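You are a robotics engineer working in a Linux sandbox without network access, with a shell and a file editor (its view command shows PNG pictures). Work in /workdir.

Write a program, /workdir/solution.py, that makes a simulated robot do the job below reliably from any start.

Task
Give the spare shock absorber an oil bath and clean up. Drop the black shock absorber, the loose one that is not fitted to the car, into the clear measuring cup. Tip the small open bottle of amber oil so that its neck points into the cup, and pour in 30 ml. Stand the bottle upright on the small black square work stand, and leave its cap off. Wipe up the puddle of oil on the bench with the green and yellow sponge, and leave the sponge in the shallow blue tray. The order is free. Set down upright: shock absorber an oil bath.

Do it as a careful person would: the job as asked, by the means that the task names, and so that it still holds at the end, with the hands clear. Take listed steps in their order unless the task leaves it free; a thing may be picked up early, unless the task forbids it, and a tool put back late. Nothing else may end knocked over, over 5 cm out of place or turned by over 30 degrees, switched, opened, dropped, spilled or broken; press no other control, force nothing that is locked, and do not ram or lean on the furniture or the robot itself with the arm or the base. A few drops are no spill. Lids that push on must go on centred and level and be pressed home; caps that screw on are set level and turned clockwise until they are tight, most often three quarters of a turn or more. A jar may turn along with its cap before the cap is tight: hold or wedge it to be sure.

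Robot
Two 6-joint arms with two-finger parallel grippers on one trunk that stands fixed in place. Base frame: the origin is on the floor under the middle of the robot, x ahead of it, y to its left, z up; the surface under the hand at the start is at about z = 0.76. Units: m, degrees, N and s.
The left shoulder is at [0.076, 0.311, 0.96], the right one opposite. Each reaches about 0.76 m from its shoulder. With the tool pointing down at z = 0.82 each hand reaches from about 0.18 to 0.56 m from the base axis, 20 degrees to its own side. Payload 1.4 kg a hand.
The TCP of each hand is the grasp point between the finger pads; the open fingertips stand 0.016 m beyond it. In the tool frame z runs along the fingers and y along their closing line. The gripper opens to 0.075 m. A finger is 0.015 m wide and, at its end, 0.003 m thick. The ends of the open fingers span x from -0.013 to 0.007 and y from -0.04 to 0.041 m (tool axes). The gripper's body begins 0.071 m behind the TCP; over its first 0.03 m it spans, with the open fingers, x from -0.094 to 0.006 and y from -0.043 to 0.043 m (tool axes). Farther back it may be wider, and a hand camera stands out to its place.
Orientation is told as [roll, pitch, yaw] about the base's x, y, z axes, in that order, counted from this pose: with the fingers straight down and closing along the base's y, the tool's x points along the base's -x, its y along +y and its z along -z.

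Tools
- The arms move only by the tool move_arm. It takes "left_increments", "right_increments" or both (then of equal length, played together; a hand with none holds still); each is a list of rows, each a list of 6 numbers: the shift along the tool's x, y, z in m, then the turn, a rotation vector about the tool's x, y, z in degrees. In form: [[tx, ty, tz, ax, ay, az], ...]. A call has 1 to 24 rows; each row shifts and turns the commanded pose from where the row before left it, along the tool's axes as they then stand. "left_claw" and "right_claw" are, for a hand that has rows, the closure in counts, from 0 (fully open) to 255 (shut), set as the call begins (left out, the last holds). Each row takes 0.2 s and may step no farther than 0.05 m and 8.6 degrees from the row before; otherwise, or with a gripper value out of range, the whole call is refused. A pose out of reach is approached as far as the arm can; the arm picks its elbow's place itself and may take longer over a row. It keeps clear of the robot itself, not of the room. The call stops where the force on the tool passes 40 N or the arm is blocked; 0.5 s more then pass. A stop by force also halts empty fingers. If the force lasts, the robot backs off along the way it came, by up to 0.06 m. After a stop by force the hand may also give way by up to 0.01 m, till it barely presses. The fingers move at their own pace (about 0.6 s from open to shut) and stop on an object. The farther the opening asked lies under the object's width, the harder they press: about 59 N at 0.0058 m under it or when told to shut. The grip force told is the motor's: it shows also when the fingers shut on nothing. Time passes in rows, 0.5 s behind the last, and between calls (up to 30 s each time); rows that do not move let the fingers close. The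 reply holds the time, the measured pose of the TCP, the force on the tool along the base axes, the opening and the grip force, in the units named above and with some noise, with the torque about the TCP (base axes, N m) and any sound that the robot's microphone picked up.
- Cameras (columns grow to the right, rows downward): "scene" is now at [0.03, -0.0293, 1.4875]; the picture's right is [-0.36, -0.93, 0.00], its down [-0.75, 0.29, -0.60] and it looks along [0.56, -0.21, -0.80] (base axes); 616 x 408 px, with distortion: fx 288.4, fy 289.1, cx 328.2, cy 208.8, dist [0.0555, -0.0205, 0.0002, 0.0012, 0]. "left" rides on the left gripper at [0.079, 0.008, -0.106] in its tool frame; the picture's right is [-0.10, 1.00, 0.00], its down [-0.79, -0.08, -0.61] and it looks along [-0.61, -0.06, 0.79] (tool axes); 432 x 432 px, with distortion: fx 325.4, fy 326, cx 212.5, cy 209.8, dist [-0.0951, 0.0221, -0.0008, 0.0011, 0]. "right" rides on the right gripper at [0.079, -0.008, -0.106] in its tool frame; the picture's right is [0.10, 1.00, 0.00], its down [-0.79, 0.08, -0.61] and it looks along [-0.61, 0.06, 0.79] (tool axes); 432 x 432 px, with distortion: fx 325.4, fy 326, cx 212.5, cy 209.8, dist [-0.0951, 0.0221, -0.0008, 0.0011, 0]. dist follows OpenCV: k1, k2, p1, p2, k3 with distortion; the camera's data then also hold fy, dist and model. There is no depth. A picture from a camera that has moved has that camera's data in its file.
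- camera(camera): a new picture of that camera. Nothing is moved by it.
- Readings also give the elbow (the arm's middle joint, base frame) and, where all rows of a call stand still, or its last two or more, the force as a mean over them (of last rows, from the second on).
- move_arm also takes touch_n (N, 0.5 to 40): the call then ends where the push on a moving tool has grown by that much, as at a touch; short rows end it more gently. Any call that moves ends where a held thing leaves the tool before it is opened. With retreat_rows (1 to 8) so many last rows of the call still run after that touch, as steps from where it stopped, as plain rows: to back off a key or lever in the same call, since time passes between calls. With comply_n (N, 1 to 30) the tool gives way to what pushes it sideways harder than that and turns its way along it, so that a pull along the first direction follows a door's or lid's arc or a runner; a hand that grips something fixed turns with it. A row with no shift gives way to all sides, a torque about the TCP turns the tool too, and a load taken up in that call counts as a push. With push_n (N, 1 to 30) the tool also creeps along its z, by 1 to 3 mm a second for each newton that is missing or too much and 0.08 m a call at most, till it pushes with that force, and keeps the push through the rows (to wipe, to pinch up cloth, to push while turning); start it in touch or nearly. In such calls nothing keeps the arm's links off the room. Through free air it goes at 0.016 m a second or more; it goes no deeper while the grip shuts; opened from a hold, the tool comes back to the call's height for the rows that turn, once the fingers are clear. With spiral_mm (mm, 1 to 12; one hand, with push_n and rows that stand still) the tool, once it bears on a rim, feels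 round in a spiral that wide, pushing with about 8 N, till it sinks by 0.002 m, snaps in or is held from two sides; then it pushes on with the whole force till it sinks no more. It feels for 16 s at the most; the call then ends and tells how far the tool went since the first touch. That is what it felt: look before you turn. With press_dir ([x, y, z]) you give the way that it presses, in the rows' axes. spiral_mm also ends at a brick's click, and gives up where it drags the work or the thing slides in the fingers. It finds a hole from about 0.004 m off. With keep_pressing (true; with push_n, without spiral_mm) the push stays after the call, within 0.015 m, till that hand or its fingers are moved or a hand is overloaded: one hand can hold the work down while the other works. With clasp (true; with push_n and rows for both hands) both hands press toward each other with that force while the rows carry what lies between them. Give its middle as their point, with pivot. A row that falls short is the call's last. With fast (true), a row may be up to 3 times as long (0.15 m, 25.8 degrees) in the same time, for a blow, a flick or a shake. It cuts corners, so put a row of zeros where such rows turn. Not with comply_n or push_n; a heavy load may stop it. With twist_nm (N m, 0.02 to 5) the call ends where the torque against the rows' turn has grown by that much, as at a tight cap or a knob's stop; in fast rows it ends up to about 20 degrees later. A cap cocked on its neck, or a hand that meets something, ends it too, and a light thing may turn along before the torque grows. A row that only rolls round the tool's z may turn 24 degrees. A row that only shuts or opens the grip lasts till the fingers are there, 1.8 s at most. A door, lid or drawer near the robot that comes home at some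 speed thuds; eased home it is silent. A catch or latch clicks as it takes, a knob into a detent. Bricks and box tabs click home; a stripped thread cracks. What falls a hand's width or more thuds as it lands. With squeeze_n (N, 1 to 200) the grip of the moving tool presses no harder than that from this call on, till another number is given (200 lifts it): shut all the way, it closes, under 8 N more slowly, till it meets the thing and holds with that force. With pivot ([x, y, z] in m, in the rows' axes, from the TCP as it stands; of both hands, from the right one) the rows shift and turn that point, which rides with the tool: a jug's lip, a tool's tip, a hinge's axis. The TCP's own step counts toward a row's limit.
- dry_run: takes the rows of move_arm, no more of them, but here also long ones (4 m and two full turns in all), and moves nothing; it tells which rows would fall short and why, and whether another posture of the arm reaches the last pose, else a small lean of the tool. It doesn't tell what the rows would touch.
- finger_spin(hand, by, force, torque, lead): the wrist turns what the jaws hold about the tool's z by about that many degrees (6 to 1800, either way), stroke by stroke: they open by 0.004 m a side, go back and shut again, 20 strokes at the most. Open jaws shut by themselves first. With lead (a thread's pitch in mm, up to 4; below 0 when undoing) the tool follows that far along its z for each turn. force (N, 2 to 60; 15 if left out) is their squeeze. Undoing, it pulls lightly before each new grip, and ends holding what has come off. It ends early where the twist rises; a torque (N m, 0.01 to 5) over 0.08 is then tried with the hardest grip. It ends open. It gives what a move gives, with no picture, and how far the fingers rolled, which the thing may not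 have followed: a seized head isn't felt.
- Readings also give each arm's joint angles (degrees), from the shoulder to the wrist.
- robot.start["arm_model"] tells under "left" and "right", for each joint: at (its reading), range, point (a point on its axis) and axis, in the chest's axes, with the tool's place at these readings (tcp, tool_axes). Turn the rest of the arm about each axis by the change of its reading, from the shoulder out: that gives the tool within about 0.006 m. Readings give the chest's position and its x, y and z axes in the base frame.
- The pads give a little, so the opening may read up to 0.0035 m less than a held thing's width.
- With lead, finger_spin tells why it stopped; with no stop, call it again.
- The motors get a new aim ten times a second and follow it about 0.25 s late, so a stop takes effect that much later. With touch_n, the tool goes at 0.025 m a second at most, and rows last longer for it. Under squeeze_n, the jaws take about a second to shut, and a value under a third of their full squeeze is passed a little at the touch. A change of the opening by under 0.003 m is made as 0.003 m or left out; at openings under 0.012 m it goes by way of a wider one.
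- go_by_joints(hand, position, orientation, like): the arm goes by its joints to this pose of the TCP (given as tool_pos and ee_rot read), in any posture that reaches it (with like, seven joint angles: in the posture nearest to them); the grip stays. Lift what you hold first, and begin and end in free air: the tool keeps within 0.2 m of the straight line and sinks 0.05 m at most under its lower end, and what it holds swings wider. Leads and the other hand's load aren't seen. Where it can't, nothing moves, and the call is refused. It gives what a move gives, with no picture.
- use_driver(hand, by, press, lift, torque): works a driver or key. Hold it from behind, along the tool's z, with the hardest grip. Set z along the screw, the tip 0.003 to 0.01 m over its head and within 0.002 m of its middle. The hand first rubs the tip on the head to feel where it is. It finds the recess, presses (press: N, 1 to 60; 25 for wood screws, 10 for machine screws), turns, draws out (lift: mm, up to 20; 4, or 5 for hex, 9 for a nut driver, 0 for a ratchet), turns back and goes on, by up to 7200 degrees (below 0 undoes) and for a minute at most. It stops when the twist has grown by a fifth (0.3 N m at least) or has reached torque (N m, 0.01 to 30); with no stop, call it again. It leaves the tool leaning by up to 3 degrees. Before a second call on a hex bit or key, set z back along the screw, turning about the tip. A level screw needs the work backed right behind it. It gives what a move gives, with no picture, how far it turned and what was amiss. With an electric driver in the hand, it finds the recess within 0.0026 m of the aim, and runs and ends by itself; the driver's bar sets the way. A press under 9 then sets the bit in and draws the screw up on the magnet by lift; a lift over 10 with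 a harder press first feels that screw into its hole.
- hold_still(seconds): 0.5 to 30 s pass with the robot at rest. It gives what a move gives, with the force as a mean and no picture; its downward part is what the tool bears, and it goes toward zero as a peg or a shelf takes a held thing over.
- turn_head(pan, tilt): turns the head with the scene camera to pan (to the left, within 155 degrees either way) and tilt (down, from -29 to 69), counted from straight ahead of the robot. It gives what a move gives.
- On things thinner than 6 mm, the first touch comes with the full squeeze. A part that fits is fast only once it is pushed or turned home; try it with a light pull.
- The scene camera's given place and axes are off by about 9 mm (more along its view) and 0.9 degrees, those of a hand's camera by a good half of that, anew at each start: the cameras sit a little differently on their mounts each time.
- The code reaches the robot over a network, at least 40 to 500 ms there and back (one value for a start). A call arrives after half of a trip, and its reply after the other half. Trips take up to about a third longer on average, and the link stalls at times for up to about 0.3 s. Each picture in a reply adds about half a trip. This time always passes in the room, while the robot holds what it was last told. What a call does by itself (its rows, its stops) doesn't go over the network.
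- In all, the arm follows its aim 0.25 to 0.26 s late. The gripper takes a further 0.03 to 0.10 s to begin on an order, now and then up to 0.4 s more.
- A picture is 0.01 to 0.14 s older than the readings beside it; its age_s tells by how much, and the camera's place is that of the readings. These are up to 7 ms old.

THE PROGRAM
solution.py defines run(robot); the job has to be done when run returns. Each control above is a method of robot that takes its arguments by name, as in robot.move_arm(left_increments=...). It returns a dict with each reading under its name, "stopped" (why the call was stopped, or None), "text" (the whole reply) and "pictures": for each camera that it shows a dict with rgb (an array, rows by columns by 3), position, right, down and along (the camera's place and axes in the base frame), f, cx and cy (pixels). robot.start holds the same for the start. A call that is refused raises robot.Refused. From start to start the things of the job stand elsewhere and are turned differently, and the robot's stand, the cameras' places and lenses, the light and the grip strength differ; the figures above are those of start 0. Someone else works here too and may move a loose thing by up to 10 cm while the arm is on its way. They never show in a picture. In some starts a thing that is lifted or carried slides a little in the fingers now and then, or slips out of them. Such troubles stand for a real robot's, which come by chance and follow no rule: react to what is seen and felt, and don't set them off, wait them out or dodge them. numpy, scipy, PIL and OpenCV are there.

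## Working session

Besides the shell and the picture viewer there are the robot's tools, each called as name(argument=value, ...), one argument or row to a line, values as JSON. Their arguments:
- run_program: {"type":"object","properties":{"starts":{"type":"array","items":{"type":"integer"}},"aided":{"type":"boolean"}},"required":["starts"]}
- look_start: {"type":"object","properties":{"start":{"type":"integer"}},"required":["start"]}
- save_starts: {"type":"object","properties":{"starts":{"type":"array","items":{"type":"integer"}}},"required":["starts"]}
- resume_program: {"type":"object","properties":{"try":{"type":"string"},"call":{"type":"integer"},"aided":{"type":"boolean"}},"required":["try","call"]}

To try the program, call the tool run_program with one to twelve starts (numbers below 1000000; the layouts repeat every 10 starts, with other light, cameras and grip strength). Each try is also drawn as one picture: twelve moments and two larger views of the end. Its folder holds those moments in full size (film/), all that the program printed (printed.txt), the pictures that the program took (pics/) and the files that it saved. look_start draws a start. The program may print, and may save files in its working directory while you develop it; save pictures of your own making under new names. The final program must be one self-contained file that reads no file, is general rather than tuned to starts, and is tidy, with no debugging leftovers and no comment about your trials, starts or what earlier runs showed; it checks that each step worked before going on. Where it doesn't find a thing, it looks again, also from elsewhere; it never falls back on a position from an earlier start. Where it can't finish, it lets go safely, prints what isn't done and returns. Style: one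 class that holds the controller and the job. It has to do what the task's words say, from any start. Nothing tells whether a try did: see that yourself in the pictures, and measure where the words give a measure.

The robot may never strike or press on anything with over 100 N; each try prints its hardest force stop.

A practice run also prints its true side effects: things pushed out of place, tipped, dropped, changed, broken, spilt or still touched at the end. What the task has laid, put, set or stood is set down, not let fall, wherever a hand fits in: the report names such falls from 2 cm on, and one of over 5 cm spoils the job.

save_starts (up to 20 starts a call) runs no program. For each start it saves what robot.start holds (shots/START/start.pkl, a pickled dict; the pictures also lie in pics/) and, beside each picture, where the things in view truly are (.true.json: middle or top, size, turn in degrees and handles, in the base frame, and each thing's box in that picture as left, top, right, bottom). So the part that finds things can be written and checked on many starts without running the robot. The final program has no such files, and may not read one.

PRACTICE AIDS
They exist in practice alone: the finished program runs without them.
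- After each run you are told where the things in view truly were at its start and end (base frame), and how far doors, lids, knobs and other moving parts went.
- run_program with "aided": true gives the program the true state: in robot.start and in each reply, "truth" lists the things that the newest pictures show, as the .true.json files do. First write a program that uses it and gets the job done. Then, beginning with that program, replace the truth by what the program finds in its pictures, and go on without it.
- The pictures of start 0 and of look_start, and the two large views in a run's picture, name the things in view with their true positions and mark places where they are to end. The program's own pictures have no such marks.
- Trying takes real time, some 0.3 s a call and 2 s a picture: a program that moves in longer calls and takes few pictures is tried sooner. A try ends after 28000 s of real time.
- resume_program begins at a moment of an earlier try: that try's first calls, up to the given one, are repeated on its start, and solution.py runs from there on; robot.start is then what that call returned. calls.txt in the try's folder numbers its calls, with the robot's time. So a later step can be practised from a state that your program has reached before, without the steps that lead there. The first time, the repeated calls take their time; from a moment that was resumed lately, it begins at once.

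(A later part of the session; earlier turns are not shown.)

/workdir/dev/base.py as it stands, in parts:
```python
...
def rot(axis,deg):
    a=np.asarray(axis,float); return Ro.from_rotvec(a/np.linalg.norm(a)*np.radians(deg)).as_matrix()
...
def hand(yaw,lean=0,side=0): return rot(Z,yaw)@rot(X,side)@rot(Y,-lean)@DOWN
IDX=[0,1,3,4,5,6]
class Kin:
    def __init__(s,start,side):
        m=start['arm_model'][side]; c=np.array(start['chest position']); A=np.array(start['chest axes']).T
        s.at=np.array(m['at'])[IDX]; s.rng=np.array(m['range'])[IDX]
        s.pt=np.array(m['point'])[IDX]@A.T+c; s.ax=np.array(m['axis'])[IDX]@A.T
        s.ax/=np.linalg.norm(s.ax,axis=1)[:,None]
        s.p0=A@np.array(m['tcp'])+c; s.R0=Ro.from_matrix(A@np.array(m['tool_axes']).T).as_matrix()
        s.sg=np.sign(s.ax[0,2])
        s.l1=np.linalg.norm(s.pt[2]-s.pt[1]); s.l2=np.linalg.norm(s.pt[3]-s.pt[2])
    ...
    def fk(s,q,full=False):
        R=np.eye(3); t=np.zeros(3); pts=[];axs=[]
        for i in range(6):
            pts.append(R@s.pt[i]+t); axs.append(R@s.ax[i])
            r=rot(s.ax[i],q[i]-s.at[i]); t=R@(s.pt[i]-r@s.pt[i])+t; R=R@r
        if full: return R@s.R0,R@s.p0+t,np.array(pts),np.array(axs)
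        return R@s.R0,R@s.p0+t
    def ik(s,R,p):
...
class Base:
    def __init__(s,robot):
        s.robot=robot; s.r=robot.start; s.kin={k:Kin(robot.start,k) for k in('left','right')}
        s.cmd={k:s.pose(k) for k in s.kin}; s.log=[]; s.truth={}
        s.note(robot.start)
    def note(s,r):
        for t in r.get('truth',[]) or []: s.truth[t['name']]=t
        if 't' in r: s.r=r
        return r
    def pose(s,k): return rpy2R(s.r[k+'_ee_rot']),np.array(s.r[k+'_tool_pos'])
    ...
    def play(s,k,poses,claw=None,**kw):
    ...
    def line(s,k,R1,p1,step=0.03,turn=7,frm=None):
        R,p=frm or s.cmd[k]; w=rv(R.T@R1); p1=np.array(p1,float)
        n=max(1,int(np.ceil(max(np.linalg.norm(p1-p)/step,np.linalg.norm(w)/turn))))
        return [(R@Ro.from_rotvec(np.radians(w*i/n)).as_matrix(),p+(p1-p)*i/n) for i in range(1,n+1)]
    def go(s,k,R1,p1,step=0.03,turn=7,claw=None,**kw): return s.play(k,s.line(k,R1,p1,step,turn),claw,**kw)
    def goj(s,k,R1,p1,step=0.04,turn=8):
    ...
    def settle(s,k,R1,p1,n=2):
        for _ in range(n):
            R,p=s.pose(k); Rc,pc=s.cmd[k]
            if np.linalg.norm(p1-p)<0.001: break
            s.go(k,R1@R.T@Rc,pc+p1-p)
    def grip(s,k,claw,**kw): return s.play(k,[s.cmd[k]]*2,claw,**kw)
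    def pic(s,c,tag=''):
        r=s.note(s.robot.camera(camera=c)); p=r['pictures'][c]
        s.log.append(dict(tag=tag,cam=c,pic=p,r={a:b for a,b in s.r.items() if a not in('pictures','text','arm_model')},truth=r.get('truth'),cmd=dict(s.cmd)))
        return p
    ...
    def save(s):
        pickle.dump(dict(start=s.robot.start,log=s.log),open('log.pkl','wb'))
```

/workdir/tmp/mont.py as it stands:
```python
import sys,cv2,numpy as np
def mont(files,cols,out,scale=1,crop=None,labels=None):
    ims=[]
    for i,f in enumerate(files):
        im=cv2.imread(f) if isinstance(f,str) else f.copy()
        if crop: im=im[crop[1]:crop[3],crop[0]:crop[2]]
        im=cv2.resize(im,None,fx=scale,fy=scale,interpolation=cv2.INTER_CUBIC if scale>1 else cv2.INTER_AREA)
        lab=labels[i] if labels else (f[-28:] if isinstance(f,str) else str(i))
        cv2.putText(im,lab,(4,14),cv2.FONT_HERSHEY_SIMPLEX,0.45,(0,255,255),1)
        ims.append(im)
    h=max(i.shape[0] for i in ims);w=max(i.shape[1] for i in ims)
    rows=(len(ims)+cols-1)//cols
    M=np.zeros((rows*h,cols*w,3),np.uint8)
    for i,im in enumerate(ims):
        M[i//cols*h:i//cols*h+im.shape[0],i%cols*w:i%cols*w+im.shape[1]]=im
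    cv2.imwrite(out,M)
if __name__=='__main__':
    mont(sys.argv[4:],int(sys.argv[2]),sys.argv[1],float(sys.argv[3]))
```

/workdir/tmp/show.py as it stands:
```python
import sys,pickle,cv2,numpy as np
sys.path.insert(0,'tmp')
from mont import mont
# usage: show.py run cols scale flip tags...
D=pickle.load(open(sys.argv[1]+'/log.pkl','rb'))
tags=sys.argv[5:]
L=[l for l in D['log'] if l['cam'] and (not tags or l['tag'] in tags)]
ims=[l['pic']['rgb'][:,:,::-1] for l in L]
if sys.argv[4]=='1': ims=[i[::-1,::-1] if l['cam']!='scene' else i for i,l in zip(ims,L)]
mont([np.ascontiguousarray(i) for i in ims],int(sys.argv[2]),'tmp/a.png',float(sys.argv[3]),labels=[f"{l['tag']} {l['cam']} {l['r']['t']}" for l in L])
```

```bash
cd /workdir; cat > dev/x3.py <<'E'
def lookat(s,k,cam,tgt,up=0,roll=0):
    d=np.array(tgt,float)-cam; yaw=np.degrees(np.arctan2(d[1],d[0])); dip=np.degrees(np.arctan2(-d[2],np.hypot(*d[:2])))
    R=hand(yaw,90-dip+up+37.6-2*37.6)
    return R,np.array(cam)-R@[0.079,0.008 if k=='left' else -0.008,-0.106]
def pourpose(theta,beta,az,tau,lip,h=0.055):
    RB=rot(Z,az)@rot(Y,tau)@rot(Z,-beta)
    o=lip-RB@(rot(Z,beta)@[0.0085,0,0.108])
    return RB@hand(0,90-theta),o+RB@[0,0,h]
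def bt(s):
    return s.truth['shock oil bottle'], s.truth['measuring cup']
def run(robot):
    s=Base(robot); k='left'
    s.note(robot.turn_head(pan=0,tilt=55))
    b=np.array(s.truth['shock oil bottle']['centre']); c=np.array(s.truth['measuring cup']['centre'])
    s.goj('right',hand(0,0),[0.3,-0.42,1.0])
    az=-25; R=hand(az,60); a=rot(Z,az)@X
    p=np.r_[b[:2],0.825]-a*0.07
    s.goj(k,R,p+[0,0,0.12]); s.go(k,R,p+[0,0,0.01]); s.settle(k,R,p+[0,0,0.01]); s.pic(k,'pre')
    p=np.r_[b[:2],0.822]+a*0.002; s.go(k,R,p,step=0.015); s.settle(k,R,p); s.pic(k,'at')
    s.grip(k,255,squeeze_n=25); s.grip(k,255); print(s.r[k+'_opening'],s.r[k+'_grip_force']); s.pic(k,'gripped')
    s.go(k,R,p+[0,0,0.12],step=0.015); print(bt(s))
    Rt,pt=s.pose(k); print('in hand',Rt.T@(np.array(bt(s)[0]['centre'])-pt))
    h=0.06
    s.goj(k,*pourpose(30,-70,-90,0,np.r_[c[:2]+[0,0.02],0.97],h),step=0.02,turn=4)
    Rr=hand(62,45); pr=np.r_[c[:2],0.88]-rot(Z,62)@X*0.11; print(s.kin['right'].ik(Rr,pr))
    s.goj('right',Rr,pr+[0,-0.03,0.06]); s.go('right',Rr,pr)
    for tau,z in((20,0.94),(40,0.90),(55,0.87)):
        s.go(k,*pourpose(30,-70,-90,tau,np.r_[c[:2]+[0,0.005],z],h),step=0.015,turn=4); s.pic('right','t%d'%tau)
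    print(bt(s)); s.pic('scene','t55'); s.pic('left','t55')
    s.save()
E
cat dev/base.py dev/x3.py > solution.py
```

```text
(no output)
```

run_program(
  starts=[0],
  aided=true,
)

```text
start 0: the program ran to its end; ended at 36 s after 25 calls; force stops 0; side effects: sponge was laid on the spill, not wiped over it; picture: runs/005_start0/film.png
truly, at the start (base frame, m): shock absorber middle [0.368, 0.114, 0.768], turned 28.0 degrees; measuring cup middle [0.504, 0.145, 0.79], turned 62.0 degrees; shock oil bottle middle [0.584, -0.058, 0.814], turned -125.0 degrees; car work stand top [0.62, 0.1, 0.81], turned 180.0 degrees; sponge middle [0.422, -0.133, 0.776]; parts tray middle [0.564, -0.188, 0.77], turned 76.0 degrees; battery pack middle [0.655, -0.17, 0.771], turned -94.0 degrees; electric motor middle [0.755, -0.32, 0.787], turned -90.0 degrees; battery pack middle [0.725, -0.16, 0.771], turned -87.0 degrees; electric motor middle [0.755, -0.38, 0.787], turned -90.0 degrees; oil bottle cap middle [0.66, -0.02, 0.768], turned -90.0 degrees; charger mode dial middle [0.831, -0.235, 0.81], turned to 0.0 degrees (shut 0.0, open 120.0); soldering iron middle [0.75, -0.538, 0.794], turned -90.0 degrees
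truly, at the end (base frame, m): shock absorber middle [0.368, 0.114, 0.768], turned 28.0 degrees; measuring cup middle [0.504, 0.145, 0.79], turned 62.0 degrees; shock oil bottle middle [0.579, -0.051, 0.814], turned -133.0 degrees; car work stand top [0.62, 0.1, 0.81], turned 180.0 degrees; sponge middle [0.422, -0.133, 0.776]; parts tray middle [0.564, -0.188, 0.77], turned 76.0 degrees; car work stand middle [0.62, 0.1, 0.785], turned -90.0 degrees; oil bottle cap middle [0.66, -0.02, 0.768], turned -90.0 degrees; front suspension arm middle [0.801, 0.188, 0.782], turned to -0.0 degrees (shut 0.0, open 6.0); front right car wheel middle [0.806, 0.223, 0.793], turned to -0.0 degrees (shut 0.0, open 360.0); right steering hub middle [0.809, 0.207, 0.792], turned to -0.0 degrees (shut -18.0, open 18.0); front suspension arm middle [0.795, 0.109, 0.782], turned to -0.0 degrees (shut 0.0, open 6.0); battery pack middle [0.655, -0.17, 0.771], turned -94.0 degrees; front left car wheel middle [0.794, 0.074, 0.793], turned to -0.0 degrees (shut 0.0, open 360.0); battery pack middle [0.725, -0.16, 0.771], turned -87.0 degrees; kitchen scale tare button middle [0.639, 0.53, 0.779], slid to -0.0 (shut 0.0, open 0.002)
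truly, parts that move: charger mode dial turns from 0 (shut) to 120 (open) degrees: 0 at the start, 0 to 0 on the way, 0 at the end; front left car wheel turns from 0 (shut) to 360 (open) degrees: -0 at the start, -0 to -0 on the way, -0 at the end; front suspension arm turns from 0 (shut) to 6 (open) degrees: -0 at the start, -0 to -0 on the way, -0 at the end; front suspension arm turns from 0 (shut) to 6 (open) degrees: -0 at the start, -0 to -0 on the way, -0 at the end; front right car wheel turns from 0 (shut) to 360 (open) degrees: -0 at the start, -0 to -0 on the way, -0 at the end; motor shaft turns from 0 (shut) to 360 (open) degrees: 0 at the start, 0 to 0 on the way, 0 at the end; kitchen scale tare button slides from 0 (shut) to 2 (open) mm: -0 at the start, -0 to -0 on the way, -0 at the end; right steering hub turns from -18 (shut) to 18 (open) degrees: -0 at the start, -0 to -0 on the way, -0 at the end
0.0431 20.8
stopped stopped in row 8 (left hand): the held thing left the tool; the commanded pose is now the measured one
({'name': 'shock oil bottle', 'centre': [0.579, -0.051, 0.814], 'size': [0.044, 0.044, 0.108], 'yaw': -133.0, 'tilt': 0, 'foot_top_z': [0.76, 0.868]}, {'name': 'measuring cup', 'centre': [0.504, 0.145, 0.79], 'size': [0.058, 0.057, 0.06], 'yaw': 62.0, 'tilt': 0, 'foot_top_z': [0.76, 0.82]})
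in hand [0.0777 0.0015 0.0404]
[ 37.662   32.6953  94.1566  10.8105  73.0575 -17.7362]
({'name': 'shock oil bottle', 'centre': [0.579, -0.051, 0.814], 'size': [0.044, 0.044, 0.108], 'yaw': -133.0, 'tilt': 0, 'foot_top_z': [0.76, 0.868]}, {'name': 'measuring cup', 'centre': [0.504, 0.145, 0.79], 'size': [0.058, 0.057, 0.06], 'yaw': 62.0, 'tilt': 0, 'foot_top_z': [0.76, 0.82]})
```

```bash
cd /workdir; python3 tmp/show.py runs/005_start0 3 1.1 1 pre at gripped t55
```

```text
(no output)
```

View /workdir/tmp/a.png

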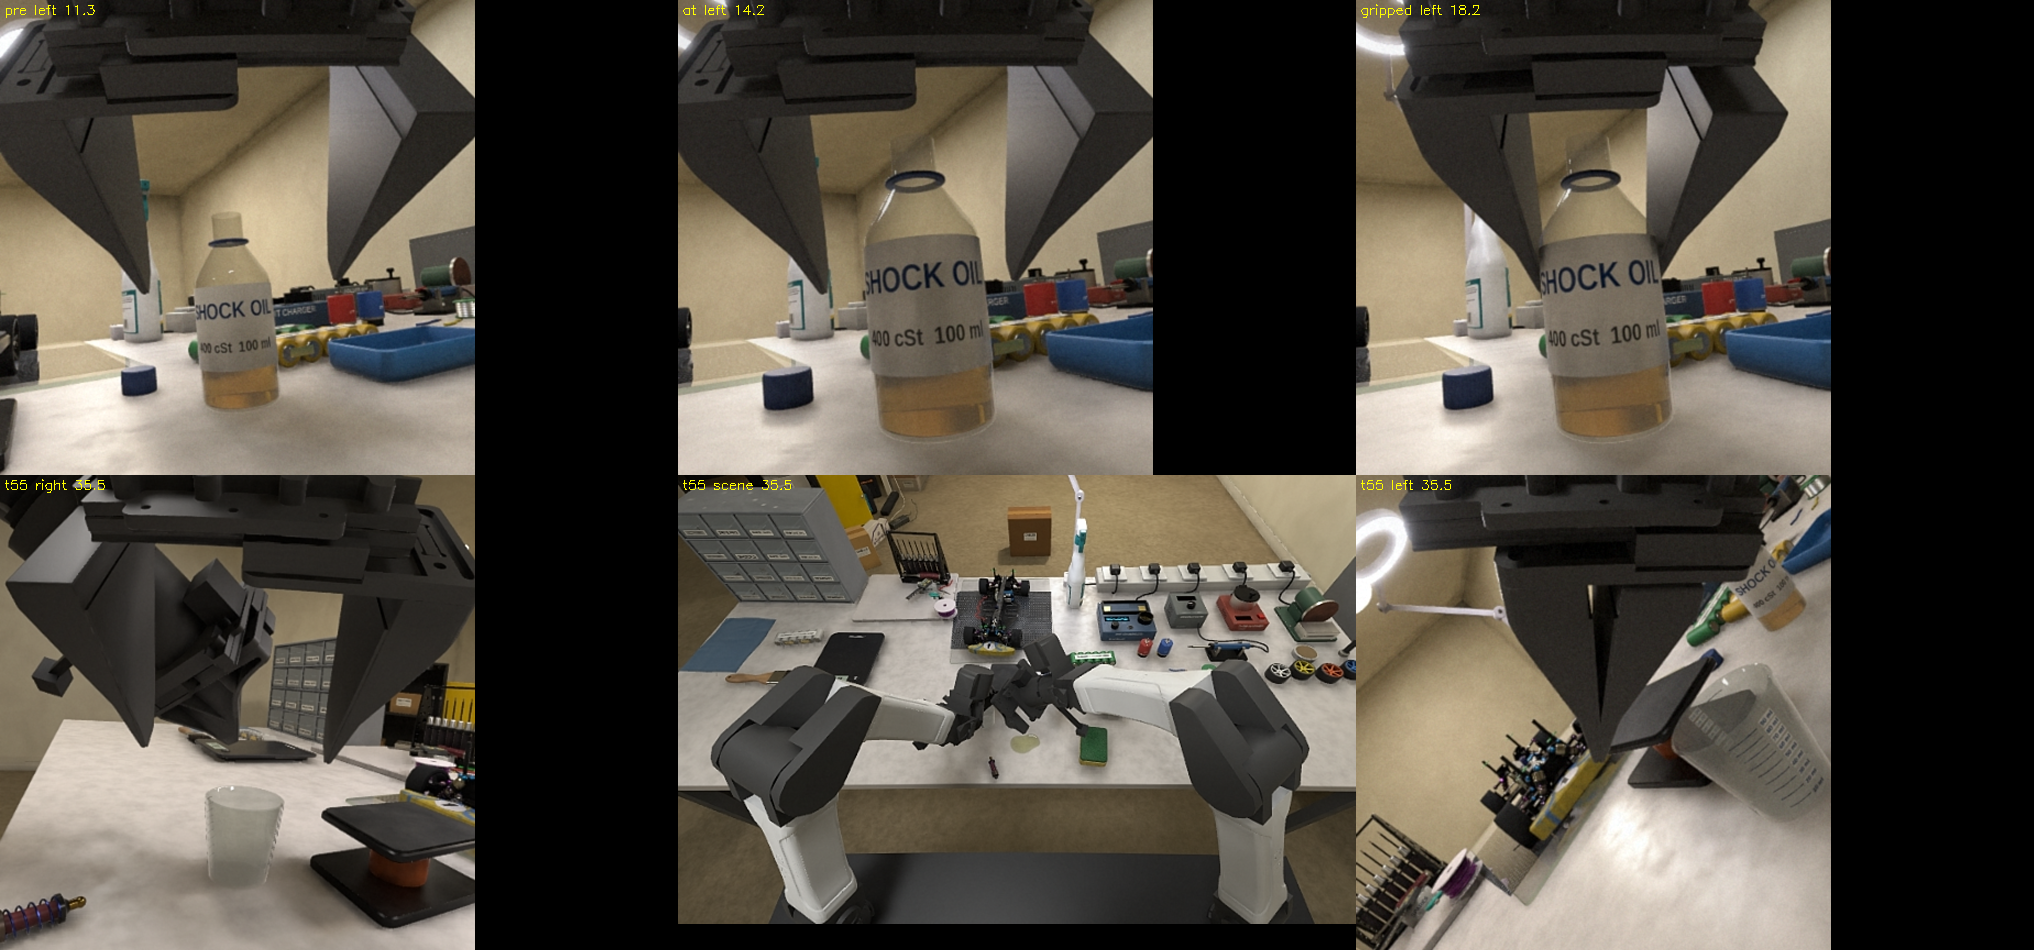

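```bash
cd /workdir; cat runs/005_start0/calls.txt | head -18; cat > dev/x4.py <<'E'
def run(robot):
    s=Base(robot); k='left'
    s.pic('left')
    def st(tag):
        t=s.truth['shock oil bottle']; R,p=s.pose(k)
        print(tag,s.r['t'],p,s.r[k+'_opening'],s.r[k+'_grip_force'],s.r[k+'_contact_force'],t['centre'],t['tilt'],t['yaw'],R.T@(t['centre']-p))
    st('start')
    R,p=s.pose(k); s.cmd[k]=(R,p)
    s.grip(k,255,squeeze_n=25); st('grip'); s.grip(k,255); st('grip')
    for i in range(8):
        s.go(k,R,p+[0,0,0.008*(i+1)]); st('up')
    s.note(robot.hold_still(seconds=3)); st('hold')
E
cat dev/base.py dev/x4.py | sed 's/Kin(robot.start,k)/Kin(START(robot),k)/; s/^class Kin:/def START(robot):\n    return robot.start if "arm_model" in robot.start else pickle.load(open("\/workdir\/shots\/0\/start.pkl","rb"))\nclass Kin:/' > solution.py; sed -i 's/Kin(robot.start,k)/Kin(START(robot),k)/; s/^class Kin:/def START(robot):\n    return robot.start if "arm_model" in robot.start else pickle.load(open("\/workdir\/shots\/0\/start.pkl","rb"))\nclass Kin:/' dev/base.py
```

```text
1 1.4 s turn_head
2 3.3 s move_arm
3 8.0 s move_arm
4 9.5 s move_arm
5 10.3 s move_arm
6 11.3 s move_arm
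7 11.5 s camera
8 13.3 s move_arm
9 14.2 s move_arm
10 14.3 s camera
11 17.1 s move_arm
12 18.2 s move_arm
13 18.4 s camera
14 21.8 s move_arm
15 25.1 s move_arm
16 28.8 s move_arm
17 30.1 s move_arm
18 31.8 s move_arm
```

resume_program(
  try="runs/005_start0",
  call=9,
  aided=true,
)

```text
start 0: the program ran to its end; ended at 30 s after 12 calls; force stops 0; side effects: shock oil is still touched; sponge was laid on the spill, not wiped over it; picture: runs/006_start0/film.png
truly, at the start (base frame, m): shock absorber middle [0.368, 0.114, 0.768], turned 28.0 degrees; measuring cup middle [0.504, 0.145, 0.79], turned 62.0 degrees; shock oil bottle middle [0.584, -0.058, 0.814], turned -125.0 degrees; car work stand top [0.62, 0.1, 0.81], turned 180.0 degrees; sponge middle [0.422, -0.133, 0.776]; parts tray middle [0.564, -0.188, 0.77], turned 76.0 degrees; battery pack middle [0.655, -0.17, 0.771], turned -94.0 degrees; electric motor middle [0.755, -0.32, 0.787], turned -90.0 degrees; battery pack middle [0.725, -0.16, 0.771], turned -87.0 degrees; electric motor middle [0.755, -0.38, 0.787], turned -90.0 degrees; oil bottle cap middle [0.66, -0.02, 0.768], turned -90.0 degrees; charger mode dial middle [0.831, -0.235, 0.81], turned to 0.0 degrees (shut 0.0, open 120.0); soldering iron middle [0.75, -0.538, 0.794], turned -90.0 degrees
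truly, at the end (base frame, m): shock absorber middle [0.368, 0.114, 0.768], turned 28.0 degrees; measuring cup middle [0.504, 0.145, 0.79], turned 62.0 degrees; shock oil bottle middle [0.578, -0.052, 0.814], turned -133.0 degrees; sponge middle [0.422, -0.133, 0.776]; parts tray middle [0.564, -0.188, 0.77], turned 76.0 degrees; oil bottle cap middle [0.66, -0.02, 0.768], turned -90.0 degrees; battery pack middle [0.655, -0.17, 0.771], turned -94.0 degrees; battery pack middle [0.725, -0.16, 0.771], turned -87.0 degrees; front left car wheel middle [0.794, 0.074, 0.793], turned to -0.0 degrees (shut 0.0, open 360.0); front suspension arm middle [0.795, 0.109, 0.782], turned to -0.0 degrees (shut 0.0, open 6.0); charger mode dial middle [0.831, -0.235, 0.81], turned to 0.0 degrees (shut 0.0, open 120.0); motor shaft middle [0.755, -0.32, 0.794], turned to 0.0 degrees (shut 0.0, open 360.0); electric motor middle [0.755, -0.32, 0.787], turned -90.0 degrees; front suspension arm middle [0.801, 0.188, 0.782], turned to -0.0 degrees (shut 0.0, open 6.0); charger start key middle [0.83, -0.285, 0.802], slid to -0.0 (shut 0.0, open 0.002); front right car wheel middle [0.806, 0.223, 0.793], turned to -0.0 degrees (shut 0.0, open 360.0)
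truly, parts that move: charger mode dial turns from 0 (shut) to 120 (open) degrees: 0 at the start, 0 to 0 on the way, 0 at the end; front left car wheel turns from 0 (shut) to 360 (open) degrees: -0 at the start, -0 to -0 on the way, -0 at the end; front suspension arm turns from 0 (shut) to 6 (open) degrees: -0 at the start, -0 to -0 on the way, -0 at the end; front suspension arm turns from 0 (shut) to 6 (open) degrees: -0 at the start, -0 to -0 on the way, -0 at the end; front right car wheel turns from 0 (shut) to 360 (open) degrees: -0 at the start, -0 to -0 on the way, -0 at the end; motor shaft turns from 0 (shut) to 360 (open) degrees: 0 at the start, 0 to 0 on the way, 0 at the end; charger start key slides from 0 (shut) to 2 (open) mm: -0 at the start, -0 to -0 on the way, -0 at the end
start 14.2 [ 0.586  -0.059   0.8211] 0.075 0.1 [-5.0, 3.3, 0.6] [0.584, -0.058, 0.814] 0 -125.0 [0.0073 0.     0.0016]
grip 17.1 [ 0.5869 -0.0584  0.8211] 0.0431 20.6 [-3.5, 2.7, 0.8] [0.585, -0.056, 0.814] 1 -126.0 [0.0075 0.0013 0.0012]
grip 18.2 [ 0.5869 -0.0584  0.8211] 0.0431 20.0 [-3.7, 3.1, 1.2] [0.585, -0.056, 0.814] 1 -126.0 [0.0075 0.0013 0.0012]
up 19.1 [ 0.5867 -0.0582  0.822 ] 0.0431 20.6 [3.6, -3.0, -0.3] [0.584, -0.056, 0.814] 1 -126.0 [0.0086 0.0008 0.0012]
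up 20.0 [ 0.586  -0.0582  0.8224] 0.0431 20.5 [-0.9, -0.3, -2.1] [0.584, -0.056, 0.814] 1 -126.0 [0.0086 0.0011 0.002 ]
up 20.9 [ 0.5833 -0.0553  0.8232] 0.0431 20.3 [5.1, -4.1, -3.4] [0.581, -0.054, 0.815] 2 -126.0 [0.0083 0.0001 0.0021]
up 21.8 [ 0.5809 -0.0534  0.8264] 0.0431 20.5 [-0.7, 0.5, -3.7] [0.578, -0.051, 0.818] 3 -126.0 [0.009  0.0008 0.0016]
up 22.6 [ 0.5807 -0.053   0.8347] 0.0431 20.8 [-0.2, -0.3, -2.5] [0.578, -0.051, 0.826] 3 -126.0 [0.0091 0.0005 0.002 ]
up 23.5 [ 0.5818 -0.0542  0.8433] 0.0431 20.8 [-1.9, 0.6, -3.4] [0.579, -0.052, 0.834] 3 -126.0 [0.0097 0.0007 0.0022]
up 24.4 [ 0.5821 -0.0545  0.8524] 0.0436 0.1 [0.0, 0.3, -3.0] [0.578, -0.052, 0.814] 0 -133.0 [0.0348 0.0001 0.0168]
stopped stopped in row 1 (left hand): the held thing left the tool; the commanded pose is now the measured one
up 26.4 [ 0.5842 -0.0566  0.8613] 0.0169 23.0 [0.4, -0.9, 0.5] [0.578, -0.052, 0.814] 0 -133.0 [0.0441 0.0011 0.0188]
hold 30.0 [ 0.5839 -0.0572  0.8612] 0.0169 21.9 [0.5, 0.7, -0.7] [0.578, -0.052, 0.814] 0 -133.0 [0.044  0.0018 0.0188]
```

```bash
cd /workdir; cat >> dev/base.py <<'E'
    def qr(s,k):
        return s.kin[k].ik(*s.pose(k))
    def qc(s,k):
        return s.kin[k].ik(*s.cmd[k])
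    def toq(s,k,q,n=1,**kw):
        q0=s.qc(k); return s.play(k,[s.kin[k].fk(q0+(q-q0)*i/n) for i in range(1,n+1)],**kw)
def P(*a):
    with open('out.txt','a') as f: print(*a,file=f)
E
cat > dev/x5.py <<'E'
def run(robot):
    s=Base(robot); k='left'
    for p,R in (([0.6,0.05,0.93],hand(-25,60)),([0.4,0.2,0.9],hand(-10,5))):
        s.goj(k,R,p); q0=s.qc(k); P('posture',q0)
        for d in [0,1,2,2.25,2.5,2.75,3,3,2.5,2,1.5,1,0.75,0.5,0.25,0,-2,0,-2,0]:
            s.toq(k,q0+d); P(d,(s.qr(k)-q0).round(2),(s.qc(k)-s.qr(k)).round(2),s.r[k+'_contact_force'])
        s.note(robot.hold_still(seconds=3)); P('hold',(s.qr(k)-q0).round(2))
E
cat dev/base.py dev/x5.py > solution.py
```

```text
(no output)
```

run_program(
  starts=[1],
)

```text
start 1: the program ran to its end; ended at 50 s after 44 calls; force stops 0; side effects: sponge was laid on the spill, not wiped over it; picture: runs/007_start1/film.png
truly, at the start (base frame, m): shock absorber middle [0.545, 0.268, 0.768], turned -149.0 degrees; measuring cup middle [0.442, 0.188, 0.79], turned 85.0 degrees; shock oil bottle middle [0.62, 0.008, 0.814], turned 174.0 degrees; car work stand top [0.67, 0.15, 0.81], turned -180.0 degrees; sponge middle [0.434, -0.069, 0.776]; parts tray middle [0.593, -0.101, 0.77], turned -51.0 degrees; motor wire middle [0.701, -0.362, 0.762], turned -80.0 degrees; solder reel middle [0.715, -0.456, 0.772], turned -90.0 degrees; motor wire middle [0.736, -0.362, 0.762], turned -90.0 degrees; battery pack middle [0.705, -0.12, 0.771], turned -94.0 degrees; electric motor middle [0.805, -0.33, 0.787], turned -90.0 degrees; electric motor middle [0.805, -0.27, 0.787], turned -90.0 degrees; battery pack middle [0.775, -0.11, 0.771], turned -87.0 degrees
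truly, at the end (base frame, m): shock absorber middle [0.545, 0.268, 0.768], turned -149.0 degrees; measuring cup middle [0.442, 0.188, 0.79], turned 85.0 degrees; shock oil bottle middle [0.62, 0.008, 0.814], turned 174.0 degrees; car work stand top [0.67, 0.15, 0.81], turned -180.0 degrees; sponge middle [0.434, -0.069, 0.776]; parts tray middle [0.593, -0.101, 0.77], turned -51.0 degrees; car work stand middle [0.67, 0.15, 0.785], turned -90.0 degrees; motor wire middle [0.701, -0.362, 0.762], turned -80.0 degrees; solder reel middle [0.715, -0.456, 0.772], turned -90.0 degrees; motor wire middle [0.736, -0.362, 0.762], turned -90.0 degrees; battery pack middle [0.705, -0.12, 0.771], turned -94.0 degrees; oil bottle cap middle [0.71, 0.03, 0.768], turned -90.0 degrees; electric motor middle [0.805, -0.33, 0.787], turned -90.0 degrees; electric motor middle [0.805, -0.27, 0.787], turned -90.0 degrees; battery pack middle [0.775, -0.11, 0.771], turned -87.0 degrees
truly, parts that move: front left car wheel turns from 0 (shut) to 360 (open) degrees: -0 at the start, -0 to -0 on the way, -0 at the end; front suspension arm turns from 0 (shut) to 6 (open) degrees: -0 at the start, -0 to -0 on the way, -0 at the end; front suspension arm turns from 0 (shut) to 6 (open) degrees: -0 at the start, -0 to -0 on the way, -0 at the end; front right car wheel turns from 0 (shut) to 360 (open) degrees: -0 at the start, -0 to -0 on the way, -0 at the end; front suspension arm turns from 0 (shut) to 6 (open) degrees: -0 at the start, -0 to -0 on the way, -0 at the end
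```

```bash
cd /workdir; cat runs/007_start1/out.txt
```

```text
posture [24.8067 35.2318 88.7962 -4.0279 89.8326 -0.0967]
0 [-0.15 -0.7   0.26 -0.07  0.06 -0.42] [ 0.15  0.69 -0.25  0.07 -0.06  0.41] [-1.0, 1.0, 0.2]
1 [0.7  0.33 0.72 0.64 0.86 0.52] [0.3  0.65 0.29 0.36 0.14 0.47] [1.7, -0.5, 2.9]
2 [1.71 1.1  2.33 1.48 1.73 1.54] [ 0.3   0.89 -0.32  0.52  0.27  0.46] [3.6, -0.5, 0.3]
2.25 [1.93 1.22 2.78 1.72 1.97 1.76] [ 0.32  1.02 -0.52  0.53  0.28  0.49] [-5.2, 2.7, 1.7]
2.5 [2.27 1.62 2.88 1.73 2.41 2.33] [ 0.24  0.86 -0.37  0.78  0.09  0.17] [0.1, -0.3, 1.0]
2.75 [2.52 2.03 2.99 2.51 2.53 2.37] [ 0.23  0.71 -0.23  0.24  0.22  0.38] [-2.8, 3.0, 1.5]
3 [2.82 2.06 3.17 2.41 2.91 2.67] [ 0.19  0.93 -0.16  0.59  0.09  0.32] [-0.5, 0.9, 0.9]
3 [2.82 2.07 3.18 2.4  2.91 2.67] [ 0.19  0.92 -0.17  0.61  0.09  0.32] [-1.6, 1.4, 0.7]
2.5 [2.48 2.04 2.97 2.52 2.71 2.59] [ 0.03  0.44 -0.46 -0.02 -0.21 -0.09] [-5.2, 2.5, -0.6]
2 [2.05 1.94 2.58 2.1  2.14 2.16] [-0.04  0.05 -0.57 -0.1  -0.14 -0.16] [-3.7, 1.8, -2.6]
1.5 [1.64 1.87 2.08 1.36 1.67 1.8 ] [-0.13 -0.38 -0.57  0.14 -0.17 -0.3 ] [3.0, -1.3, -3.2]
1 [1.17 1.75 1.99 0.67 1.32 1.16] [-0.16 -0.76 -0.98  0.33 -0.31 -0.16] [-1.4, 0.5, -2.7]
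0.75 [1.02 1.3  1.91 0.6  1.18 1.11] [-0.26 -0.56 -1.15  0.16 -0.43 -0.37] [0.7, -1.2, -2.4]
0.5 [0.49 1.12 1.44 0.44 0.56 0.8 ] [ 0.02 -0.63 -0.93  0.06 -0.05 -0.31] [-5.3, 0.9, -2.3]
0.25 [ 0.36  1.02  0.83 -0.05  0.52  0.5 ] [-0.1  -0.78 -0.57  0.3  -0.27 -0.25] [4.4, -2.9, -1.0]
0 [0.23 0.88 0.49 0.13 0.33 0.01] [-0.22 -0.89 -0.48 -0.13 -0.33 -0.01] [-0.5, 0.5, -4.5]
-2 [-1.69 -1.86 -1.01 -1.34 -1.49 -1.77] [-0.31 -0.15 -0.98 -0.66 -0.51 -0.24] [-0.6, 0.1, -2.7]
0 [-0.1  -1.23 -0.4  -0.28 -0.34 -0.23] [0.11 1.21 0.41 0.28 0.35 0.23] [-7.1, 4.1, 0.3]
-2 [-1.25 -1.47 -1.08 -1.36 -1.2  -1.5 ] [-0.75 -0.54 -0.91 -0.64 -0.8  -0.5 ] [7.9, -3.0, -1.0]
0 [ 0.24 -1.21 -0.13 -0.56  0.25 -0.07] [-0.23  1.2   0.15  0.56 -0.25  0.07] [2.3, 0.5, 2.9]
hold [ 0.39 -1.17  0.15 -0.38  0.3  -0.05]
posture [15.9073 24.9222 91.7147 58.3895 90.5139  5.8849]
0 [ 0.29  0.74  0.02 -0.27 -0.15 -0.01] [-0.28 -0.75 -0.01  0.27  0.15  0.01] [3.3, -1.4, 0.0]
1 [0.8  0.77 0.85 0.67 0.7  0.72] [0.2  0.22 0.16 0.33 0.3  0.28] [-4.0, 2.1, -0.6]
2 [2.02 1.35 1.81 1.71 1.72 1.75] [-0.01  0.64  0.2   0.29  0.28  0.26] [-0.8, 0.9, 1.8]
2.25 [2.13 1.78 2.44 1.9  1.85 2.26] [ 0.13  0.46 -0.18  0.36  0.4  -0.01] [-1.0, 1.0, 1.5]
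2.5 [2.26 1.95 2.41 2.09 2.   2.28] [0.25 0.54 0.1  0.41 0.49 0.22] [0.3, -0.1, 1.9]
2.75 [2.67 2.28 2.53 2.11 2.33 2.6 ] [0.09 0.46 0.23 0.65 0.42 0.16] [-0.5, 1.3, 1.8]
3 [2.9  2.46 2.97 2.44 2.69 2.63] [0.11 0.53 0.04 0.56 0.31 0.37] [-2.0, 1.2, 0.6]
3 [2.89 2.5  2.91 2.56 2.68 2.62] [0.12 0.49 0.1  0.44 0.32 0.38] [-0.7, 1.9, 0.8]
2.5 [2.68 2.38 2.95 2.14 2.65 2.61] [-0.18  0.11 -0.44  0.37 -0.16 -0.11] [1.6, -0.4, 0.0]
2 [2.32 2.34 2.74 2.1  2.1  2.35] [-0.31 -0.35 -0.73 -0.09 -0.1  -0.35] [-0.3, -0.8, -0.8]
1.5 [1.82 2.25 2.22 1.63 1.75 2.05] [-0.31 -0.76 -0.71 -0.13 -0.26 -0.55] [-2.5, -0.7, -2.7]
1 [1.25 1.36 1.75 0.8  1.34 1.67] [-0.24 -0.37 -0.74  0.2  -0.34 -0.67] [-0.8, -0.9, -0.9]
0.75 [1.22 1.27 1.46 0.63 1.1  1.24] [-0.46 -0.53 -0.7   0.13 -0.35 -0.49] [-3.4, 0.4, -2.7]
0.5 [0.92 1.11 1.06 0.46 0.88 1.14] [-0.41 -0.62 -0.55  0.04 -0.39 -0.64] [-0.6, -0.6, -2.6]
0.25 [0.51 1.07 0.84 0.37 0.51 0.83] [-0.25 -0.83 -0.58 -0.12 -0.26 -0.57] [-0.3, -0.7, -2.1]
0 [0.05 0.57 0.55 0.01 0.21 0.36] [-0.04 -0.58 -0.54 -0.01 -0.21 -0.36] [-3.6, 0.4, -2.1]
-2 [-1.77 -1.16 -1.55 -2.01 -1.4  -1.71] [-0.22 -0.86 -0.44  0.01 -0.6  -0.29] [-3.2, 0.6, -1.5]
0 [-0.36 -0.93  0.26 -0.37 -0.31 -0.17] [ 0.37  0.92 -0.25  0.37  0.31  0.17] [3.4, 0.5, 2.5]
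-2 [-2.03 -1.3  -0.92 -1.91 -1.57 -1.85] [ 0.04 -0.71 -1.07 -0.09 -0.43 -0.14] [-2.8, 0.4, -2.8]
0 [-0.49 -1.03  0.08 -0.49 -0.43 -0.7 ] [ 0.5   1.02 -0.07  0.49  0.43  0.7 ] [2.6, -0.2, 1.3]
hold [-0.48 -1.07  0.34 -0.51 -0.45 -0.68]
```

```bash
cd /workdir; cat > dev/ff.py <<'E'
FR=np.array([0.2,0.7,0.4,0.25,0.28,0.33]); BI=np.array([0,0.05,-0.25,0.15,0,0])
class FF(Base):
    def __init__(s,robot):
        super().__init__(robot); s.off={k:np.zeros(6) for k in s.kin}; s.aim={k:s.qr(k) for k in s.kin}
    def path(s,k,Q,claw=None,rest=1,**kw):
        q=s.qr(k); lag=s.qc(k)-q; out=[]
        for q1 in Q:
            d=q1-q; lag=np.where(d>0,np.maximum(lag,np.minimum(lag+5*d,BI+FR)),np.minimum(lag,np.maximum(lag+5*d,BI-FR)))
            out.append(s.kin[k].fk(q1+lag)); q=q1
        return s.play(k,out+[out[-1]]*rest,claw,**kw)
    def lin(s,k,R,p,step=0.02,turn=5,**kw):
        return s.path(k,[s.kin[k].ik(*a)-s.off[k] for a in s.line(k,R,p,step,turn,frm=s.true(k))],**kw)
    def true(s,k): return s.kin[k].fk(s.qr(k)+s.off[k])
    def fine(s,k,R,p,tol=0.0015,n=5):
        for i in range(n):
            if np.linalg.norm(s.true(k)[1]-p)<tol: break
            s.path(k,[s.kin[k].ik(R,p)-s.off[k]])
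        return i,np.linalg.norm(s.true(k)[1]-p)
def pourpose(theta,beta,az,tau,lip,h=0.055):
    RB=rot(Z,az)@rot(Y,tau)@rot(Z,-beta)
    o=lip-RB@(rot(Z,beta)@[0.0085,0,0.108])
    return RB@hand(0,90-theta),o+RB@[0,0,h]
def bt(s):
    return s.truth['shock oil bottle'], s.truth['measuring cup']
E
cat > dev/x3.py <<'E'
def run(robot):
    s=FF(robot); k='left'
    s.note(robot.turn_head(pan=0,tilt=55))
    c=np.array(s.truth['measuring cup']['centre'])
    s.goj('right',hand(0,0),[0.3,-0.42,1.0])
    az=-25; R=hand(az,60); a=rot(Z,az)@X
    for att in range(3):
        b=np.array(s.truth['shock oil bottle']['centre'])
        p=np.r_[b[:2],0.825]-a*0.07
        if att==0: s.goj(k,R,p+[0,0,0.12])
        s.lin(k,R,p+[0,0,0.01],claw=0)
        p=np.r_[b[:2],0.82]+a*0.002; s.lin(k,R,p,step=0.015); P(s.fine(k,R,p))
        s.grip(k,255,squeeze_n=25); P(s.r[k+'_opening'],s.r[k+'_grip_force'])
        r=s.lin(k,R,p+[0,0,0.11],step=0.015); P(bt(s))
        if not r['stopped']: break
        s.grip(k,0)
    Rt,pt=s.pose(k); P('in hand',Rt.T@(np.array(bt(s)[0]['centre'])-pt))
    h=0.06
    s.goj(k,*pourpose(30,-70,-90,0,np.r_[c[:2]+[0,0.02],0.97],h),step=0.02,turn=4)
    Rr=hand(62,45); pr=np.r_[c[:2],0.88]-rot(Z,62)@X*0.11
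    s.goj('right',Rr,pr+[0,-0.03,0.06]); s.go('right',Rr,pr)
    for tau,z in((20,0.94),(40,0.90),(55,0.87)):
        s.lin(k,*pourpose(30,-70,-90,tau,np.r_[c[:2]+[0,0.005],z],h),step=0.015,turn=4)
    s.pic('right','t'); P(bt(s)); s.pic('left','t55')
    for tau in(60,65,68,71,74,77,80):
        s.lin(k,*pourpose(30,-70,-90,tau,np.r_[c[:2]+[0,0.005],0.865-(tau-60)*0.0006],h),step=0.015,turn=2); s.pic('right','t'); P(tau,s.r['t'],bt(s))
    s.note(robot.hold_still(seconds=3)); s.pic('right','t');  s.pic('left','t55')
    s.save()
E
cat dev/base.py dev/ff.py dev/x3.py > solution.py
```

```text
(no output)
```

run_program(
  starts=[0],
  aided=true,
)

```text
start 0: the program crashed; ended at 55 s after 32 calls; force stops 0; side effects: shock oil tipped; shock oil is still touched; sponge was laid on the spill, not wiped over it; picture: runs/008_start0/film.png
truly, at the start (base frame, m): shock absorber middle [0.368, 0.114, 0.768], turned 28.0 degrees; measuring cup middle [0.504, 0.145, 0.79], turned 62.0 degrees; shock oil bottle middle [0.584, -0.058, 0.814], turned -125.0 degrees; car work stand top [0.62, 0.1, 0.81], turned 180.0 degrees; sponge middle [0.422, -0.133, 0.776]; parts tray middle [0.564, -0.188, 0.77], turned 76.0 degrees; battery pack middle [0.655, -0.17, 0.771], turned -94.0 degrees; electric motor middle [0.755, -0.32, 0.787], turned -90.0 degrees; battery pack middle [0.725, -0.16, 0.771], turned -87.0 degrees; electric motor middle [0.755, -0.38, 0.787], turned -90.0 degrees; oil bottle cap middle [0.66, -0.02, 0.768], turned -90.0 degrees; charger mode dial middle [0.831, -0.235, 0.81], turned to 0.0 degrees (shut 0.0, open 120.0); soldering iron middle [0.75, -0.538, 0.794], turned -90.0 degrees
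truly, at the end (base frame, m): shock absorber middle [0.368, 0.114, 0.768], turned 28.0 degrees; measuring cup middle [0.504, 0.145, 0.79], turned 62.0 degrees; shock oil bottle middle [0.503, 0.199, 0.85], turned -137.0 degrees; car work stand top [0.62, 0.1, 0.81], turned 180.0 degrees; sponge middle [0.422, -0.133, 0.776]; parts tray middle [0.564, -0.188, 0.77], turned 76.0 degrees; car work stand middle [0.62, 0.1, 0.785], turned -90.0 degrees; front suspension arm middle [0.801, 0.188, 0.782], turned to -0.0 degrees (shut 0.0, open 6.0); front right car wheel middle [0.806, 0.223, 0.793], turned to -0.0 degrees (shut 0.0, open 360.0); front suspension arm middle [0.795, 0.109, 0.782], turned to -0.0 degrees (shut 0.0, open 6.0); right steering hub middle [0.809, 0.207, 0.792], turned to -0.0 degrees (shut -18.0, open 18.0); battery pack middle [0.655, -0.17, 0.771], turned -94.0 degrees; front left car wheel middle [0.794, 0.074, 0.793], turned to -0.0 degrees (shut 0.0, open 360.0); battery pack middle [0.725, -0.16, 0.771], turned -87.0 degrees; kitchen scale tare button middle [0.639, 0.53, 0.779], slid to -0.0 (shut 0.0, open 0.002); model car chassis middle [0.915, 0.146, 0.817], turned -90.0 degrees
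truly, parts that move: charger mode dial turns from 0 (shut) to 120 (open) degrees: 0 at the start, 0 to 0 on the way, 0 at the end; front left car wheel turns from 0 (shut) to 360 (open) degrees: -0 at the start, -0 to -0 on the way, -0 at the end; front suspension arm turns from 0 (shut) to 6 (open) degrees: -0 at the start, -0 to -0 on the way, -0 at the end; front suspension arm turns from 0 (shut) to 6 (open) degrees: -0 at the start, -0 to -0 on the way, -0 at the end; front right car wheel turns from 0 (shut) to 360 (open) degrees: -0 at the start, -0 to -0 on the way, -0 at the end; kitchen scale tare button slides from 0 (shut) to 2 (open) mm: -0 at the start, -0 to -0 on the way, -0 at the end; right steering hub turns from -18 (shut) to 18 (open) degrees: -0 at the start, -0 to -0 on the way, -0 at the end
stopped stopped in row 6 (left hand): the held thing left the tool; the commanded pose is now the measured one
Traceback (most recent call last):
  File "solution.py", line 161, in run
    s.lin(k,*pourpose(30,-70,-90,tau,np.r_[c[:2]+[0,0.005],0.865-(tau-60)*0.0006],h),step=0.015,turn=2); s.pic('right','t'); P(tau,s.r['t'],bt(s))
    ~~~~~^^^^^^^^^^^^^^^^^^^^^^^^^^^^^^^^^^^^^^^^^^^^^^^^^^^^^^^^^^^^^^^^^^^^^^^^^^^^^^^^^^^^^^^^^^^^^^
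  File "solution.py", line 123, in lin
    return s.path(k,[s.kin[k].ik(*a)-s.off[k] for a in s.line(k,R,p,step,turn,frm=s.true(k))],**kw)
           ~~~~~~^^^^^^^^^^^^^^^^^^^^^^^^^^^^^^^^^^^^^^^^^^^^^^^^^^^^^^^^^^^^^^^^^^^^^^^^^^^^^^^^^^
  File "solution.py", line 121, in path
    return s.play(k,out+[out[-1]]*rest,claw,**kw)
           ~~~~~~^^^^^^^^^^^^^^^^^^^^^^^^^^^^^^^^
  File "solution.py", line 71, in play
    r=s.note(s.robot.move_arm(**a))
             ~~~~~~~~~~~~~~~~^^^^^
Refused: row 8 steps farther than a row can; nothing moved
```

```bash
cd /workdir; cat runs/008_start0/out.txt | sed "s/'size': \[[^]]*\], //g; s/{'name': 'measuring cup.*//"; tail -14 runs/008_start0/calls.txt; python3 tmp/mont.py tmp/a.png 4 1 runs/008_start0/pics/0[1-9]*.png
```

```text
(0, np.float64(0.0008371387153826205))
0.0431 19.9
({'name': 'shock oil bottle', 'centre': [0.581, -0.054, 0.814], 'yaw': -132.0, 'tilt': 0, 'foot_top_z': [0.76, 0.868]}, 
(1, np.float64(0.0011864346880929473))
0.0422 24.2
({'name': 'shock oil bottle', 'centre': [0.579, -0.05, 0.911], 'yaw': -131.0, 'tilt': 2, 'foot_top_z': [0.856, 0.966]}, 
in hand [0.0085 0.0014 0.0028]
({'name': 'shock oil bottle', 'centre': [0.502, 0.2, 0.85], 'yaw': -137.0, 'tilt': 46, 'foot_top_z': [0.791, 0.909]}, 
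60 45.5 ({'name': 'shock oil bottle', 'centre': [0.502, 0.2, 0.85], 'yaw': -137.0, 'tilt': 46, 'foot_top_z': [0.791, 0.91]}, 
65 48.5 ({'name': 'shock oil bottle', 'centre': [0.502, 0.2, 0.85], 'yaw': -137.0, 'tilt': 46, 'foot_top_z': [0.791, 0.91]}, 
68 51.8 ({'name': 'shock oil bottle', 'centre': [0.503, 0.2, 0.85], 'yaw': -137.0, 'tilt': 46, 'foot_top_z': [0.791, 0.91]}, 
71 53.0 ({'name': 'shock oil bottle', 'centre': [0.503, 0.2, 0.85], 'yaw': -137.0, 'tilt': 46, 'foot_top_z': [0.791, 0.91]}, 
74 54.2 ({'name': 'shock oil bottle', 'centre': [0.503, 0.199, 0.85], 'yaw': -137.0, 'tilt': 46, 'foot_top_z': [0.791, 0.91]}, 
18 41.4 s move_arm
19 42.7 s move_arm
20 42.9 s camera
21 43.1 s camera
22 45.5 s move_arm
23 45.7 s camera
24 48.5 s move_arm
25 48.7 s camera
26 51.8 s move_arm
27 52.0 s camera
28 53.0 s move_arm
29 53.2 s camera
30 54.2 s move_arm
31 54.4 s camera
```

View /workdir/tmp/a.png

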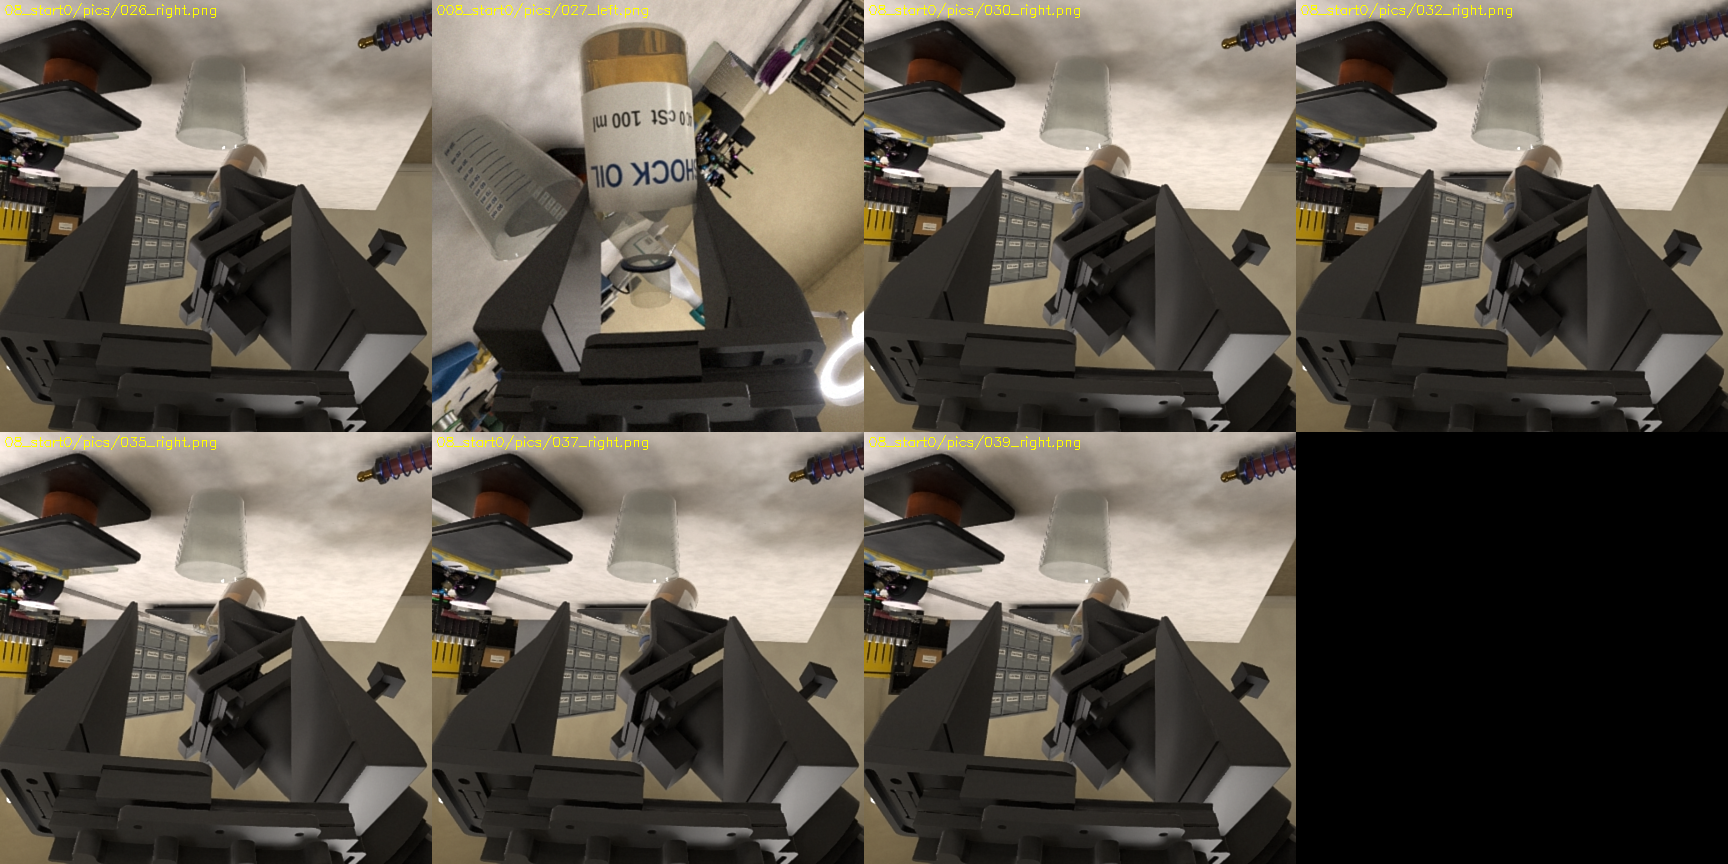

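```bash
cd /workdir; cat > dev/x4.py <<'E'
def run(robot):
    s=FF(robot); k='left'
    P([l for l in robot.start['text'].split('\n') if not l.startswith('chest')])
    P(s.q('left'),s.q('right'))
E
cat dev/base.py dev/ff.py dev/x4.py > solution.py
```

```text
(no output)
```

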